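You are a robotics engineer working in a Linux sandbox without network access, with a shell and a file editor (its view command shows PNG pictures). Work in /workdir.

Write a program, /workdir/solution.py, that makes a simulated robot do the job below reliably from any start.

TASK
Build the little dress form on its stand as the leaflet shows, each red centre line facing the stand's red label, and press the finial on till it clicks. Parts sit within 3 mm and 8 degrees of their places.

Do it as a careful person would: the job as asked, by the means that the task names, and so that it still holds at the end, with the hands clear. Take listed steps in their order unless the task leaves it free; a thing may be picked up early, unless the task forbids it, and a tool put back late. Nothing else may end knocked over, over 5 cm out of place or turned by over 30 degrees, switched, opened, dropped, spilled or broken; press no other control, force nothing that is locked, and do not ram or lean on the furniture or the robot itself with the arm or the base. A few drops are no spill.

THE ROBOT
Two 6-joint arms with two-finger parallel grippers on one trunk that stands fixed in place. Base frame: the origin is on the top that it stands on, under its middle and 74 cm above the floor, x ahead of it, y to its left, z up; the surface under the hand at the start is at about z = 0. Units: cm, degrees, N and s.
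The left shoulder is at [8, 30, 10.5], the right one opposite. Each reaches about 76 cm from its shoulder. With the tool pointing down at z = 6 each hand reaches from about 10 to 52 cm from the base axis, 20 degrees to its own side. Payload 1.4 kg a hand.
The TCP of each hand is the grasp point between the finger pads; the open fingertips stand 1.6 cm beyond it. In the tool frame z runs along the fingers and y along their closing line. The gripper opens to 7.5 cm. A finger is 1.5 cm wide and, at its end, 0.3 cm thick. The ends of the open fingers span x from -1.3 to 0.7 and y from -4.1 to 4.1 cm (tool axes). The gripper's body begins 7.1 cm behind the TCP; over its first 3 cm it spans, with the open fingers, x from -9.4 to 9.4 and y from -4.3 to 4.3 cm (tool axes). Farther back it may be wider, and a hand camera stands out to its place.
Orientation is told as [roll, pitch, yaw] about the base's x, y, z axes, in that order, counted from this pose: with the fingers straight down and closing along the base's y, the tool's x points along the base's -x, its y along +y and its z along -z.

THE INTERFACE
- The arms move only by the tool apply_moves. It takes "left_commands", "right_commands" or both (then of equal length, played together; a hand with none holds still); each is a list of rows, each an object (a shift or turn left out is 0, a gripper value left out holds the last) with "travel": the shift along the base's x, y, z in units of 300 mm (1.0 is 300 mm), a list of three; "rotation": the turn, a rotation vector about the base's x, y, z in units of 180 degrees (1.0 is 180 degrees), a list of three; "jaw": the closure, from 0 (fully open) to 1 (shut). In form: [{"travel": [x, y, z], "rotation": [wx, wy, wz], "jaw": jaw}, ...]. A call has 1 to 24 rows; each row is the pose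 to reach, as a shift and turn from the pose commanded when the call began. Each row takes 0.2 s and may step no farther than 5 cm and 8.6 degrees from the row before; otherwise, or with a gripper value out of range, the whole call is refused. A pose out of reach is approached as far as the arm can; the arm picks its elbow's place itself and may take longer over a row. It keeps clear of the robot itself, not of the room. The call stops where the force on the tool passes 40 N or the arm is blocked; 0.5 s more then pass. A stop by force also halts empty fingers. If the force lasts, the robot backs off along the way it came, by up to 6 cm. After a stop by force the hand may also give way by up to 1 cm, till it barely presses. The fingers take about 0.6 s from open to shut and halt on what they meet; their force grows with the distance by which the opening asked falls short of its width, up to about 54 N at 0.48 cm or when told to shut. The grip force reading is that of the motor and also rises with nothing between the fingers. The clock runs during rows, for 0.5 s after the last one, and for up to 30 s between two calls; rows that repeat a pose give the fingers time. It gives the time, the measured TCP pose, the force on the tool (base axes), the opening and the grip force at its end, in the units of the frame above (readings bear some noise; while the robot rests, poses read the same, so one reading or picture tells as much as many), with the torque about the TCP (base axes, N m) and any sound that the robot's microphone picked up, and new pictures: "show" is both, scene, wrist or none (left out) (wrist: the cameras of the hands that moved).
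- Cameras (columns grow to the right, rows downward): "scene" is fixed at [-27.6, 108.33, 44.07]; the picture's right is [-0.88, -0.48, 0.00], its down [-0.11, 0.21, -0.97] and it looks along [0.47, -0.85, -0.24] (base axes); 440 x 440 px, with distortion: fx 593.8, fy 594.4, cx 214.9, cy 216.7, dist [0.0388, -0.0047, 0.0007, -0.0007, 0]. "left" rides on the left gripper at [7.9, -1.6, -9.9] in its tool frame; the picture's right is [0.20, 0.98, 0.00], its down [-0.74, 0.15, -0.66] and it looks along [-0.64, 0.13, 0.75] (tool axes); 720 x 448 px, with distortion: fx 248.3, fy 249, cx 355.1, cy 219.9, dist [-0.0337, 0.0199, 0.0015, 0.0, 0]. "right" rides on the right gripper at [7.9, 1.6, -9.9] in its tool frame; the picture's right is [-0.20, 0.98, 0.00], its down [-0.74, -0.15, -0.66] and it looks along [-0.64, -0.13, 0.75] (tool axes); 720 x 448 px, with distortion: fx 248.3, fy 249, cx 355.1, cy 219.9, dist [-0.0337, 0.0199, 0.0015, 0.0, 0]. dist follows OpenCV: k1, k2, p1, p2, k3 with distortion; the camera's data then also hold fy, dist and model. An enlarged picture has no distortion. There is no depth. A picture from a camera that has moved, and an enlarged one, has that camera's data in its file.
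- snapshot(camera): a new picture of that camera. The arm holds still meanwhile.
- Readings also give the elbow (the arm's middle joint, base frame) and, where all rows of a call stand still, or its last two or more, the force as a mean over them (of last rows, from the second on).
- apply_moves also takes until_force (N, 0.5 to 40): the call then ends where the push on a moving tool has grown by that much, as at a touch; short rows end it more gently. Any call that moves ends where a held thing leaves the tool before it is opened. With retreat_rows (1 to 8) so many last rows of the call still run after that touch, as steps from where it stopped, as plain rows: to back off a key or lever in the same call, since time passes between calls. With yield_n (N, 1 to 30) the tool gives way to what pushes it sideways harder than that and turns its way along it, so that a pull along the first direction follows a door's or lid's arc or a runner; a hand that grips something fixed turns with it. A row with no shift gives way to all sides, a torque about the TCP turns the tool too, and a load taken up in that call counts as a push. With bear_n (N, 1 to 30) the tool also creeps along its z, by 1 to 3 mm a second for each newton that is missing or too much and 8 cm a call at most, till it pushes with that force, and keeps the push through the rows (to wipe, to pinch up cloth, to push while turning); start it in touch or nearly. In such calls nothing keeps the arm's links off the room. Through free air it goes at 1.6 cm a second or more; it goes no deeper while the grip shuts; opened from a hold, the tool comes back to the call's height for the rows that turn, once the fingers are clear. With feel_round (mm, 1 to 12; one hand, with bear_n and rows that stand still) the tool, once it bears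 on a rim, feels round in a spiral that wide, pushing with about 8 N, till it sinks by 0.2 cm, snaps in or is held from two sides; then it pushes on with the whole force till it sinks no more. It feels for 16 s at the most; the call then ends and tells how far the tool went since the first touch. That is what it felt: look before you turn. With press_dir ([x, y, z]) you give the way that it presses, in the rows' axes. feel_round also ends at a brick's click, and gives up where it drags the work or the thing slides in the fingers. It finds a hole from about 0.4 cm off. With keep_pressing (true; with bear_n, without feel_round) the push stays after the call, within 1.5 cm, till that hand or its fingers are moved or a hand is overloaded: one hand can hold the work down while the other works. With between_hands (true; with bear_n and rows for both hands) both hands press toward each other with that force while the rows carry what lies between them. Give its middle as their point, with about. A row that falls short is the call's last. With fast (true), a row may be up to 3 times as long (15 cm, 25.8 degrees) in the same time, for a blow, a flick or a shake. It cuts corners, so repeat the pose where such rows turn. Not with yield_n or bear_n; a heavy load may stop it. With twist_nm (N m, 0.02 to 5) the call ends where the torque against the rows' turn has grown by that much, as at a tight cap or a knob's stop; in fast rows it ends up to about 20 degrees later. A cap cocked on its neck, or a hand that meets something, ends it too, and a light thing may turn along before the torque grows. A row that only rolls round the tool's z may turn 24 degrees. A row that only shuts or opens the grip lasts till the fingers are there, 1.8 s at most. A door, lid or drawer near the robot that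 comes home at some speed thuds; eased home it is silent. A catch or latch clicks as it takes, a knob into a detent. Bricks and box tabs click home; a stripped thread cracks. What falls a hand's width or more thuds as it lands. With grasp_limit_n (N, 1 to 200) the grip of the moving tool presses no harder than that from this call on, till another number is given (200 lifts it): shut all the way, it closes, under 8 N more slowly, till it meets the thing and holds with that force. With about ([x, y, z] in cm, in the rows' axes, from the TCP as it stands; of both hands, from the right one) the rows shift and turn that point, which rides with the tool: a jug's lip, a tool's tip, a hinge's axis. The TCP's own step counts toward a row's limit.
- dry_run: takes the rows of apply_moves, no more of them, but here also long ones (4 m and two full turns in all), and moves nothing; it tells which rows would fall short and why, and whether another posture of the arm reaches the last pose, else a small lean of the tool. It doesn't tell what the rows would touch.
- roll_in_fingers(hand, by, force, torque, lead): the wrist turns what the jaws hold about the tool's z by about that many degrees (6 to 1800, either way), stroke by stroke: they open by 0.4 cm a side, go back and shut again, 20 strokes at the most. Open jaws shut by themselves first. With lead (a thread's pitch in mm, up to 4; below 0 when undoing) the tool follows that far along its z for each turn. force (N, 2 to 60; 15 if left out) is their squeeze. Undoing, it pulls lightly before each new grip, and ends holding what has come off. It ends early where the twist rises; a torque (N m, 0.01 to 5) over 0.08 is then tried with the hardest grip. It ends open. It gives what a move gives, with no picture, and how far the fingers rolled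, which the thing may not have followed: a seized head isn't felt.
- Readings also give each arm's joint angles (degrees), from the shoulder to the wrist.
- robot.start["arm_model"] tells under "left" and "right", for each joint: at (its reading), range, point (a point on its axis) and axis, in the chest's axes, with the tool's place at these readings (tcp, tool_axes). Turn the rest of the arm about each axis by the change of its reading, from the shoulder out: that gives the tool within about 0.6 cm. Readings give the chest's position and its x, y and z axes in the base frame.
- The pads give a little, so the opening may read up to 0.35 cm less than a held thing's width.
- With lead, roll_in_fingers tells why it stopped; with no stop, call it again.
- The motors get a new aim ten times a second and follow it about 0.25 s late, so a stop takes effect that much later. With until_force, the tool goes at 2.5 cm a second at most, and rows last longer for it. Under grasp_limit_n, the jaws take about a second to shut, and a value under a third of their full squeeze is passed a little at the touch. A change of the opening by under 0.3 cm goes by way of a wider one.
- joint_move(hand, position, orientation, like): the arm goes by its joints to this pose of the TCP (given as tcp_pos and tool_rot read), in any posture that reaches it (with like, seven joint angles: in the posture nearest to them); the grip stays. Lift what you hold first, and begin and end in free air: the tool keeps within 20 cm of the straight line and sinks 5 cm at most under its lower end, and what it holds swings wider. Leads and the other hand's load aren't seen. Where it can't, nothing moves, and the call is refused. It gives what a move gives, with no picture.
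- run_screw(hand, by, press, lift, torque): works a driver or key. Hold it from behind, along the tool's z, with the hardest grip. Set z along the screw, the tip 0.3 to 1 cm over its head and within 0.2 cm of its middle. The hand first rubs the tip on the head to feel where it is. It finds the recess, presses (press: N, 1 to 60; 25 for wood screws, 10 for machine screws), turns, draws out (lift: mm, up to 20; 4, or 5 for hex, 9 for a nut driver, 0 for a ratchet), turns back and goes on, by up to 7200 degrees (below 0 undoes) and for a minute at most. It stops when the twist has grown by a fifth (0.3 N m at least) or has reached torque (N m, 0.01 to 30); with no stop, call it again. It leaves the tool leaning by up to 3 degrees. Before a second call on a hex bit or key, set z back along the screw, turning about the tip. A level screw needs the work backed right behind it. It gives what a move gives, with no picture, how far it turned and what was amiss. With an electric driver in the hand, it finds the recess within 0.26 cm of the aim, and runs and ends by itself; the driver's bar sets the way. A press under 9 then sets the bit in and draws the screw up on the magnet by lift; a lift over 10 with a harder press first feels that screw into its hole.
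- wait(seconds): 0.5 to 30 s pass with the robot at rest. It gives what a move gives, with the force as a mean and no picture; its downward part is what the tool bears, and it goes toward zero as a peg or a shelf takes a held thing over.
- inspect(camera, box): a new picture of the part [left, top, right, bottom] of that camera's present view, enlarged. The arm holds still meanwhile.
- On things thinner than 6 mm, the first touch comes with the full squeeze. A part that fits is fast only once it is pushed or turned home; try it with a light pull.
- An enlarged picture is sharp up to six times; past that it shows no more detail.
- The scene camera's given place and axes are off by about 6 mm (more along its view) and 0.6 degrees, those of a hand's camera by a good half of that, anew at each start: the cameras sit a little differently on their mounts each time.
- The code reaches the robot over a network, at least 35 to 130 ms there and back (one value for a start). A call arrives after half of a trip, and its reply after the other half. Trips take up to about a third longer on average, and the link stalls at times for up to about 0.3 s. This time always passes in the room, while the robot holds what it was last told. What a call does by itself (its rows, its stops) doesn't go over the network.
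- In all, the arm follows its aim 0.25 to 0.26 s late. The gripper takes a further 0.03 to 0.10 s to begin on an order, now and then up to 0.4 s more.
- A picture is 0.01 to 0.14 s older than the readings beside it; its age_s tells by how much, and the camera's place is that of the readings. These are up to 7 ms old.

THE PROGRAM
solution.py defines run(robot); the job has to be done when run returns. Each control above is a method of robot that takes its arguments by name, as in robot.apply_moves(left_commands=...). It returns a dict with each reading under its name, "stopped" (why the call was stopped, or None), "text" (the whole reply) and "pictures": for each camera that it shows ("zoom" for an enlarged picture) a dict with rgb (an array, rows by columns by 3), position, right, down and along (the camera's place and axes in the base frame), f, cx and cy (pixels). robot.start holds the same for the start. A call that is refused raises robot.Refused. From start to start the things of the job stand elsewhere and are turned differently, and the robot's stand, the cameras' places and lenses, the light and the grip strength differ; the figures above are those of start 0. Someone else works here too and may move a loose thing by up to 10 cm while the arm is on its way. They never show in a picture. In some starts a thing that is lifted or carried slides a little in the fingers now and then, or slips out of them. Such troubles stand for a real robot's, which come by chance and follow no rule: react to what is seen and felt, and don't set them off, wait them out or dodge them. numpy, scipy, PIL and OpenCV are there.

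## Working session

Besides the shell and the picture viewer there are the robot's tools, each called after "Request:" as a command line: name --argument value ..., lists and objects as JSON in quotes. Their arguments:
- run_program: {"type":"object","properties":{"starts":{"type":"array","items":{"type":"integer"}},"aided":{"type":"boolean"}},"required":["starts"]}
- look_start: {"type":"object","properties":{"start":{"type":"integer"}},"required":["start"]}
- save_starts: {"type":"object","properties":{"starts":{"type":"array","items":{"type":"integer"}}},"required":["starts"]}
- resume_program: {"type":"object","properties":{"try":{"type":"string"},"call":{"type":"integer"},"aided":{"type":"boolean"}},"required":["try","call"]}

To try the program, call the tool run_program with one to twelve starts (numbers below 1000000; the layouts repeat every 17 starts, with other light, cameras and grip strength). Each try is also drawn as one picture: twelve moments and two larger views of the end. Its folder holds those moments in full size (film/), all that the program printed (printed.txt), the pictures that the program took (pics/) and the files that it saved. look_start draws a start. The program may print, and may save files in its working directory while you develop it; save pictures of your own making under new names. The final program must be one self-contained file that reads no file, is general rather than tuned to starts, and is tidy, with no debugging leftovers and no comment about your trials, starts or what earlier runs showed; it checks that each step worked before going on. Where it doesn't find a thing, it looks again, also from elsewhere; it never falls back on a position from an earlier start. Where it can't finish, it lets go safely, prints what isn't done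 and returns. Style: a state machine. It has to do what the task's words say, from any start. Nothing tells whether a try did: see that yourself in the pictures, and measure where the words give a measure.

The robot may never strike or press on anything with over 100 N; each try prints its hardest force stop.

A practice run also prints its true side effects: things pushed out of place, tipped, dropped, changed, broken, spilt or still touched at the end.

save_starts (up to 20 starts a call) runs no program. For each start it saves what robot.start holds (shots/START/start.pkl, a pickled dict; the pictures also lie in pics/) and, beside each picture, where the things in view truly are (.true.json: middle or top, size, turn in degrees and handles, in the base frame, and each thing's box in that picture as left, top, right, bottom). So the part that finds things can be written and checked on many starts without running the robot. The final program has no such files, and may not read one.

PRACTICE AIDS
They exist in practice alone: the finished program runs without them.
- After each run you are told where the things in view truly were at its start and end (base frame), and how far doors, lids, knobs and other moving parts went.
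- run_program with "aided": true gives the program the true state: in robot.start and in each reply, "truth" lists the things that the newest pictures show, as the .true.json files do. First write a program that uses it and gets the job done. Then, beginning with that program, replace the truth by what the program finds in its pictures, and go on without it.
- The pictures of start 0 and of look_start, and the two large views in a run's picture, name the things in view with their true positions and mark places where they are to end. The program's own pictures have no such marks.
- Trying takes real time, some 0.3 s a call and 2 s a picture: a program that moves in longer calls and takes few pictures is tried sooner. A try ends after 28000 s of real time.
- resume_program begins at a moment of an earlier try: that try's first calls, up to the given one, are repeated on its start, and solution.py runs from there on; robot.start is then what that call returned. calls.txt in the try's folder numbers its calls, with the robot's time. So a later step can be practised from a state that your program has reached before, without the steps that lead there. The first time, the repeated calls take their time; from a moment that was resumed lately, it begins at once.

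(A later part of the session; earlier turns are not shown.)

```bash
cd /workdir && cat src/j_find.py src/k_eyes.py
```

```text
# ---------------------------------------------------------------- finding parts

def directions(count):
    z, around = np.linspace(-1, 1, count), 2.39996 * np.arange(count)
    return np.c_[np.sqrt(1 - z * z) * np.cos(around), np.sqrt(1 - z * z) * np.sin(around), z]


SIGHT_LINES = directions(200)

# The turns that a coarse search has to tell apart, for a part that stands upright.
SEARCH_TURNS = {
    'stand': range(0, 180, 15), 'holder': range(0, 90, 22), 'hip': range(0, 180, 15), 'bust': range(0, 360, 18),
    'waist': range(0, 180, 18), 'cage': range(0, 180, 15), 'arm': range(0, 360, 45), 'neck': (0, 90), 'finial': (0,),
    'plate': (0,), 'pole': (0, 30, 60),
}


@functools.cache
def sketch(kind, line):
    """Some points of a part's outline as seen along one of the sight lines, and their normals."""
    P, N, _, _ = SHAPES[kind].outline(SHAPES[kind].middle + 30 * SIGHT_LINES[line])
    return np.stack([P, N])[:, np.linspace(0, len(P) - 1, 40).astype(int)].astype('f4')


@functools.cache
def attitudes(kind):
    """The ways, other than upright, in which a part can come to rest."""
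    skin, downs = SHAPES[kind].skin - SHAPES[kind].middle, directions(1500)
    height = (skin @ downs.T).max(0)
    found = [-EZ]
    for i in np.argsort(height):
        if height[i] <= height[downs @ downs[i] > 0.97].min() + 0.01 and (found @ downs[i]).max() < 0.75:
            found.append(downs[i])
    return [turn_between(down, -EZ) if down[2] < 0.999 else rx(180) for down in found[1:]]


class EdgeMap:
    """For each pixel of a picture and each of eight directions, how far it is to an edge that runs so."""

    def __init__(self, shot):
        self.shot = shot
        r, g, b = np.moveaxis(shot.lens.tones(1.0), -1, 0)
        channels = np.dstack([(r + g + b) / 3, r - b, 1.4 * (r - g)])
        gx, gy = (cv2.Sobel(channels, cv2.CV_32F, *order) / 8 for order in ((1, 0), (0, 1)))
        even, odd = (gx * gx - gy * gy).sum(-1), 2 * (gx * gy).sum(-1)
        strength, angle = np.hypot(even, odd) ** 0.5, np.arctan2(odd, even) / 2
        y, x = np.indices(r.shape, 'f4')
        beside = [cv2.remap(strength, x + s * np.cos(angle), y + s * np.sin(angle), cv2.INTER_LINEAR) for s in (-1, 1)]
        blue = cv2.erode(blue_in(shot.lens), np.ones((5, 5), 'u1')) > 0
        edge = (strength >= np.maximum(*beside)) & (strength > max(0.018, 3.5 * np.median(strength))) & ~blue
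        self.distance = np.array([cv2.distanceTransform((~edge | (np.cos(2 * angle - k * np.pi / 4) < 0.72)).astype('u1'), cv2.DIST_L2, 3)
                                  for k in range(8)])
        coarse = np.c_[x[::4, ::4].ravel(), y[::4, ::4].ravel()]
        free = shot.sees(carry(shot.pose, 24 * shot.lens.rays(coarse.astype(float))))
        self.free = cv2.resize(free.reshape(x[::4, ::4].shape).astype('u1'), r.shape[::-1], interpolation=cv2.INTER_NEAREST) > 0

    def look_up(self, C):
        """Rows and columns of points in the camera's frame, and whether the picture shows them."""
        uv = self.shot.lens.pixels(C)
        u, v = np.moveaxis(np.clip(uv + 0.5, 0, self.shot.lens.size - 1).astype(int), -1, 0)
        return v, u, self.free[v, u] & (C[..., 2] > 1)

    def is_bare(self, P):
        """Whether the picture shows the points, and no edge anywhere near them."""
        C = carry(inverse(self.shot.pose), P)
        v, u, shown = self.look_up(C)
        reach = 3.2 * self.shot.lens.f[0] / np.maximum(C[:, 2], 1)
        around = cv2.distanceTransform(self.free.astype('u1'), cv2.DIST_L2, 3)[v, u]
        return shown & (self.distance[:, v, u].min(0) > reach) & (around > reach)

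    def match(self, kind, poses, tolerance):
        """For each pose, how much of the outline lies on edges, and how much of it the picture shows."""
        local = (inverse(self.shot.pose) @ poses).astype('f4')
        R, middle = local[:, :3, :3], local[:, :3, :3] @ SHAPES[kind].middle + local[:, :3, 3]
        near = self.shot.lens.shows(self.shot.lens.pixels(middle), -10) & (np.linalg.norm(middle, axis=1) < 58) & (middle[:, 2] > 4)
        hits, total = np.zeros((2, len(poses)))
        if near.any():
            lines, index = np.unique((-(middle[near, None] @ R[near])[:, 0] @ SIGHT_LINES.T).argmax(1), return_inverse=True)
            turned_sketch = np.array([sketch(kind, line) for line in lines])[index] @ R[near, None].swapaxes(-1, -2)
            C, N = turned_sketch[:, 0] + local[near, None, :3, 3], turned_sketch[:, 1]
            v, u, shown = self.look_up(C)
            way = np.round(np.arctan2(N[..., 1], N[..., 0]) * 8 / np.pi).astype(int) % 8
            miss = self.distance[way, v, u] * C[..., 2] / self.shot.lens.f[0] / tolerance
            hits[near], total[near] = (np.maximum(0, 1 - miss * miss) * shown).mean(1), shown.mean(1)
        return hits, total


def resting(room, kind, turn, places):
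    """Poses of a part that is turned so and rests at each of the places, leaning where it is on the board's edge."""
    skin = (SHAPES[kind].skin - SHAPES[kind].middle) @ turn.T
    foot = skin[skin[:, 2] < skin[:, 2].min() + 0.3, :2]
    local = (places - room.board[:3, 3]) @ room.board[:3, :2]
    beyond = np.abs(local) - BOARD_HALF
    outward = (np.sign(local) * (beyond == beyond.max(1, keepdims=True))) @ room.board[:2, :2].T
    beyond, extent = beyond.max(1), foot @ outward.T
    lean = np.where((beyond > 0) & (beyond < -extent.min(0) - 0.1), BOARD_TOP / np.maximum(beyond + extent.max(0), 1.8), 0)
    R = Rotation.from_rotvec(np.cross(EZ, np.c_[outward, 0 * lean]) * lean[:, None]).as_matrix()
    poses = np.tile(np.eye(4), (len(places), 1, 1))
    poses[:, :3, :3] = R @ turn
    poses[:, :3, 3] = np.c_[places[:, :2], np.where(beyond > 0, lean * extent.max(0), BOARD_TOP)]
    poses[:, :3, 3] -= R @ (turn @ SHAPES[kind].middle + skin[:, 2].min() * EZ)
    return poses


def loose_doubt(room, thing, turn, shift):
    """How far off a loose part may be; where it stands flat, it can neither lean nor float."""
    foot = carry(thing.pose, thing.shape.skin[thing.shape.skin[:, 2] < 0.3])
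    inside = room.inside_board(foot)
    if lean_of(thing.pose) < 3 and thing.pose[2, 3] < 1 and (inside.min() > -0.5 * np.ptp(inside) + 0.8 or inside.max() < -0.8):
        return spread([1.5 if thing.kind == 'pole' else 0.25] * 2 + [turn], [shift, shift, 0.04])
    return spread([max(3, turn / 3)] * 2 + [turn], [shift, shift, 0.25])


# The red marks: points along each, the way it faces, and how many degrees round the part its surroundings reach.
MARKS = {kind: (SHAPES[kind].solids[0].front_line(), -EY, sweep)
         for kind, sweep in (('hip', 20), ('waist', 24), ('bust', 22), ('neck', 36))}
MARKS['stand'] = (along_line([0, -3.8, 1.4], [0, -2.6, 1.4]), EZ, 80)


def red_evidence(thing, shots, others):
    """How strongly the pictures speak for the red mark where the thing's pose has it: over 0 for, under 0 against."""
    line, normal, sweep = MARKS[thing.kind]
    fan = carry(thing.pose, [line @ rz(angle).T for angle in np.linspace(-sweep, sweep, 25)])
    total = 0.0
    for shot in shots:
        facing = unit(shot.eye - fan[12]) @ thing.pose[:3, :3] @ normal
        seen = shot.sees(fan[12], [thing, *others]) & (facing > 0.25)
        if seen.sum() >= 4:
            tones = sample(shot.lens.tones(1.0), shot.project(fan[:, seen]))
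            redness = np.median(tones[..., 0] - tones[..., 1], 1)
            contrast = redness[8:17].max() - max(np.median(redness[:7]), np.median(redness[-7:]))
            pixels = min(2, 0.19 * facing[seen].mean() * shot.lens.f[0] / np.linalg.norm(shot.eye - thing.middle))
            total += seen.mean() * pixels * np.clip(contrast / (0.025 * pixels + 0.015) - 1, -0.7, 1)
    return total


def face_front(thing, shots, others):
    """Turns a part about its axis to where the pictures have its red mark; True if that changed its pose."""
    if thing.kind not in MARKS:
        return False
    poses = [thing.pose @ pose(R=rz(turn)) for turn in (ROUND if thing.kind == 'neck' else (0, 180))]
    evidence = np.array([red_evidence(thing.moved(at), shots, others) for at in poses])
    if evidence.max() - evidence[0] < 0.15 + 0.3 * evidence.max():
        return False
    thing.pose = poses[(ndimage.gaussian_filter1d(evidence, len(poses) / 20, mode='wrap') + evidence / 2).argmax()]
    return True


class Finder:
    """Searches pictures for parts round a place on the table."""

    def __init__(self, room, centre, radius):
        self.room, self.maps = room, []
        self.cells = room.table_cells(centre, radius, 1.0)

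    def add(self, shot):
        self.maps.append(EdgeMap(shot))
        self.cells = self.cells[~self.maps[-1].is_bare(self.cells + EZ)]

    def score(self, kind, poses, tolerance):
        hits, total = np.sum([edges.match(kind, poses, tolerance) for edges in self.maps], 0)
        return hits / (total + 0.8)

    def proposals(self, kind, turns, count):
        """The poses, well apart, at which the part's outline lies best on the edges."""
        cells = self.cells
        for thing in self.room.things:
            if (thing.kind, kind) != ('holder', 'pole') and thing.pose[2, 3] < 4:
                cells = cells[thing.gap(cells + 0.6 * EZ) > 0.3]
        if not len(cells):
            return []
        scores = np.array([self.score(kind, resting(self.room, kind, turn, cells), 1.0) for turn in turns])
        steps = np.array(list(itertools.product((-0.5, 0, 0.5), (-0.5, 0, 0.5), [0])))
        found = []
        for _ in range(4 * count):
            i, j = np.unravel_index(scores.argmax(), scores.shape)
            alike = [np.trace(turn.T @ turns[i]) > 2.3 for turn in turns]
            scores[np.ix_(alike, np.linalg.norm(cells - cells[j], axis=1) < 1.9)] = 0
            poses = np.concatenate([resting(self.room, kind, rz(d) @ turns[i], cells[j] + steps) for d in (-7, 0, 7)])
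            fine = self.score(kind, poses, 0.5)
            found.append((fine.max(), poses[fine.argmax()]))
        return [at for score, at in sorted(found, key=lambda item: -item[0])[:count] if score > 0.2]

    def views(self, thing):
        """The pictures that show the thing best."""
        points = carry(thing.pose, thing.shape.skin[::10])
        worth = [edges.shot.sees(points, self.room.things).mean() / np.linalg.norm(edges.shot.eye - thing.middle) for edges in self.maps]
        return [self.maps[i].shot for i in np.argsort(worth)[::-1][:6] if worth[i] > 0.006]

    def verified(self, thing):
        """Fits the part, and tells how far the pictures bear it out."""
        shots = self.views(thing)
        for reaches in ((0.7, 0.4), (0.25, 0.15)):
            thing.doubt = loose_doubt(self.room, thing, 12, 0.6)
            fit([thing], shots, self.room.things, reaches, cameras=False)
        values = [trace.support() for trace in trace_all([thing], shots, self.room.things, 0.1)]
        return sum(value.mean() for value in values) / (len(values) + 0.5) if len(values) > 1 else 0.0

    def find(self, kind, any_way_up):
        """The best supported part of that kind which isn't known yet, or None."""
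        starts = self.proposals(kind, [rz(yaw) for yaw in SEARCH_TURNS[kind]], 3)
        starts += [thing.pose for thing in self.room.things if (thing.kind, kind) == ('holder', 'pole')]
        if any_way_up and kind not in ('stand', 'holder', 'plate'):
            starts += self.proposals(kind, [rz(yaw) @ turn for turn in attitudes(kind) for yaw in range(0, 360, 20)], 6)
        things = [Thing(kind, SHAPES[kind], at) for at in starts]
        scores = [self.verified(thing) for thing in things]
        log('      find', kind, any_way_up, np.round(scores, 2))
        if not things or max(scores) < (0.4 if any_way_up else 0.48):
            return None
        thing = things[np.argmax(scores)]
        if face_front(thing, [edges.shot for edges in self.maps], self.room.things):
            self.verified(thing)
        return thing

# ---------------------------------------------------------------- keeping track of things

# Everything that is to be found, in the order in which it is looked for.
KIT = ('stand', 'holder', 'hip', 'bust', 'waist', 'cage', 'pole', 'first arm', 'second arm', 'neck', 'finial', 'plate')
PLAIN, PRESENT = 0.62, 0.4

# Nearly round parts show their turn only by a small mark, so they are also fitted from these other turns.
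VAGUE_TURNS = {'arm': (-28, -14, 14, 28), 'neck': (-18, -9, 9, 18)}

Attempt = collections.namedtuple('Attempt', 'merit share part bases cameras')


def points_of(thing, every=5):
    return carry(thing.pose, thing.shape.skin[::every])


class Eyes:
    """Knows where the things of the kit are, and keeps that in step with what the cameras show."""

    def __init__(self, planner):
        self.planner, self.rig, self.room = planner, planner.rig, planner.room
        self.parts = {}
        self.last_seen = {}
        self.doubted = []

    @property
    def missing(self):
        return [name for name in KIT if name not in self.parts]

    def forget(self, name):
        self.last_seen[name] = thing = self.parts.pop(name)
        if thing in self.room.things:
            self.room.things.remove(thing)

    def calibrate(self):
        """Finds the fingers and the board, and returns the pictures taken for that."""
        arms, taken = list(self.rig.arms.values()), []
        for arm in arms:
            picture = self.rig.robot.start['pictures'][arm.hand]
            arm.find_fingers(Lens(picture, arm.cast))
            taken.append((arm, arm.snapshot(picture)))
        for turn in (0, 35, -30):
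            for arm in arms:
                start = arm.tool
                way = [start, lifted(start @ pose(R=ry(-22)), 6)] if turn == 0 else [start]
                arm.follow([joints_for(arm.hand, T, 9) for T in [*way, lookout(arm.hand, turn)]])
                self.rig.pause()
                taken.append((arm, arm.snapshot()))
                if arm.model.eye is arm.model.mount:
                    arm.find_fingers(taken[-1][1].lens)
            self.room.board = find_board([shot for _, shot in taken])
            if self.room.board is not None:
                for arm, shot in taken[::-1]:
                    arm.locate(shot)
                if all(arm.model.sightings for arm in arms):
                    break
        if not any(arm.model.sightings for arm in arms):
            self.room.board = None
            raise Trouble('the project board is nowhere to be seen')
        self.rig.recentre([shot for _, shot in taken])
        return taken

    def look_round(self, scout, arm, looks):
        self.rig.park(arm.other)
        return [(arm, shot) for shot in (scout.look(arm) for _ in range(looks)) if shot]

    def survey(self, taken):
        """Looks over the whole table with both hands and finds what it can."""
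        scout = Scout(self.planner, self.room.board[:3, 3], 45, [shot for _, shot in taken])
        for arm in self.rig.arms.values():
            taken = taken + self.look_round(scout, arm, 5)
        for arm, shot in taken:
            if not shot.located:
                arm.locate(shot)
        self.rig.recentre(scout.shots)
        finder = Finder(self.room, self.room.board[:3, 3], 58)
        for shot in scout.shots:
            finder.add(shot)
        self.identify(finder)
        return scout, finder

    def search(self, centre, radius, looks, tools=None):
        """Looks round a place, with one free hand after the other, until nothing is missing."""
        arms = sorted((arm for arm in self.rig.arms.values() if not arm.load), key=lambda arm: -SIDE[arm.hand] * centre[1])
        for arm in arms:
            arm.climb()
        self.room.unseen = 10.5
        scout, finder = tools or (Scout(self.planner, centre, radius), Finder(self.room, centre, radius + 10))
        for arm in arms:
            for _, shot in self.look_round(scout, arm, looks):
                finder.add(shot)
            self.identify(finder)
            if not self.missing:
                break

    def identify(self, finder):
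        for any_way_up in (False, True):
            for name in self.missing:
                thing = finder.find(kind_of(name), any_way_up)
                if thing:
                    self.parts[name] = thing
                    self.room.things.append(thing)
                    log('   found', name, thing)
        if not self.missing:
            self.room.unseen = 0.0

    def look_from(self, arm, views):
        """Takes a picture from the first of the poses that the arm gets to, or else from where it is; tells which."""
        arrived = any(arm.travel(T, 1) for T in views)
        if not arrived:
            log('   no viewpoint', len(views))
        self.rig.pause()
        arm.snapshot()
        return arrived

    def refit(self, thing, shots, starts, doubt, base=None):
        """Fits a thing, and its base with it, from one start after the other until it shows plainly; tells the support."""
        others = [other for other in self.room.things if other not in (thing, base)]

        def attempt(at, reach, handicap=0):
            part, cameras = thing.moved(at, doubt(thing.moved(at), reach)), [copy.copy(shot) for shot in shots]
            bases = [base.moved(base.pose, spread([0.3, 0.3, 1], [0.16 * reach] * 2 + [0.03]))] if base else []
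            fit([part, *bases], cameras, others, [r for r in (1.2, 0.8, 0.45, 0.2, 0.1) if r <= reach])
            share, merit = support(part, cameras, others + bases)
            return Attempt(merit - handicap, share, part, bases, cameras)

        attempts = []
        for late, (at, reach) in enumerate(starts):
            fresh = [attempt(at, reach, late)]
            part = copy.copy(fresh[0].part)
            if face_front(part, fresh[0].cameras, others + fresh[0].bases):
                fresh.append(attempt(part.pose, reach, late - 4))
            attempts += fresh + [attempt(option.part.pose @ pose(R=rz(turn)), 0.5, late + 5 + abs(turn) / 6)
                                 for option in fresh for turn in VAGUE_TURNS.get(thing.kind, ())]
            best = max(attempts, key=lambda option: (option.share > PRESENT, option.merit))
            if late and best.share > PLAIN:
                break
        log('      refit', thing.kind, '%.2f' % best.share, [best.part, *best.bases], best.cameras, others)
        if best.share > PRESENT:
            for known, fitted in zip([*shots, thing, base], [*best.cameras, best.part, *best.bases]):
                known.pose = fitted.pose
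        return best.share

    def confirm(self, thing, arm):
        """Measures a loose part from close by; tells the error of the arm's pose there, or None if the part is gone."""
        shot = arm.zoom(points_of(thing))
        starts = [(thing.pose, 0.5), (thing.pose, 1.2)]
        if self.refit(thing, [shot], starts, lambda part, reach: loose_doubt(self.room, part, 8 * reach, 0.6 * reach)) > PRESENT:
            return arm.error_in(shot)
        return None

    def measure_load(self, arm, shots, base=None):
        """Measures how the part lies in the fingers, even if it has slid; tells the error of the arm's pose, or None."""
        held, tool = arm.carried(), arm.tool
        slides = [pose([x, 0, z], ry(turn)) for x, z, turn in
                  [(0, 0, 0), (0, 0.8, 0), (0, 0, 14), (0, 0, -14), (0.8, 0.3, 0), (-0.8, 0.3, 0), (0, 0.5, 28), (0, 0.5, -28)]]
        starts = [(held.pose, 0.5), (held.pose, 0.8)] + [(tool @ slide @ arm.load.pose, 1.2) for slide in slides]
        for shot in shots:
            shot.doubt = shot.doubt + spread(0.1, 0.05)
        if self.refit(held, shots, starts, lambda part, width: spread(6 * width ** 2, 0.5 * width ** 2), base) <= PRESENT:
            return None
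        error = arm.error_in(shots[0])
        arm.load.pose = inverse(tool) @ error @ held.pose
        return error

    def check_round(self, shot):
        """The names of the things that the picture should show and doesn't."""
        edges, gone = EdgeMap(shot), []
        for name, thing in self.parts.items():
            if thing in self.room.things and np.linalg.norm(thing.middle - shot.eye) < 36 and self.doubted.count(name) < 2:
                in_view = shot.sees(points_of(thing), [other for other in self.room.things if other is not thing]).mean()
                (hits,), (total,) = edges.match(thing.kind, thing.pose[None], 0.6)
                if in_view > 0.75 and total > 0.7 and thing.pose[2, 3] < 4 and name != 'holder':
                    log('      round', name, '%.2f' % (hits / total))
                    if hits < 0.2 * total:
                        gone.append(name)
        self.doubted += gone
        return gone
```

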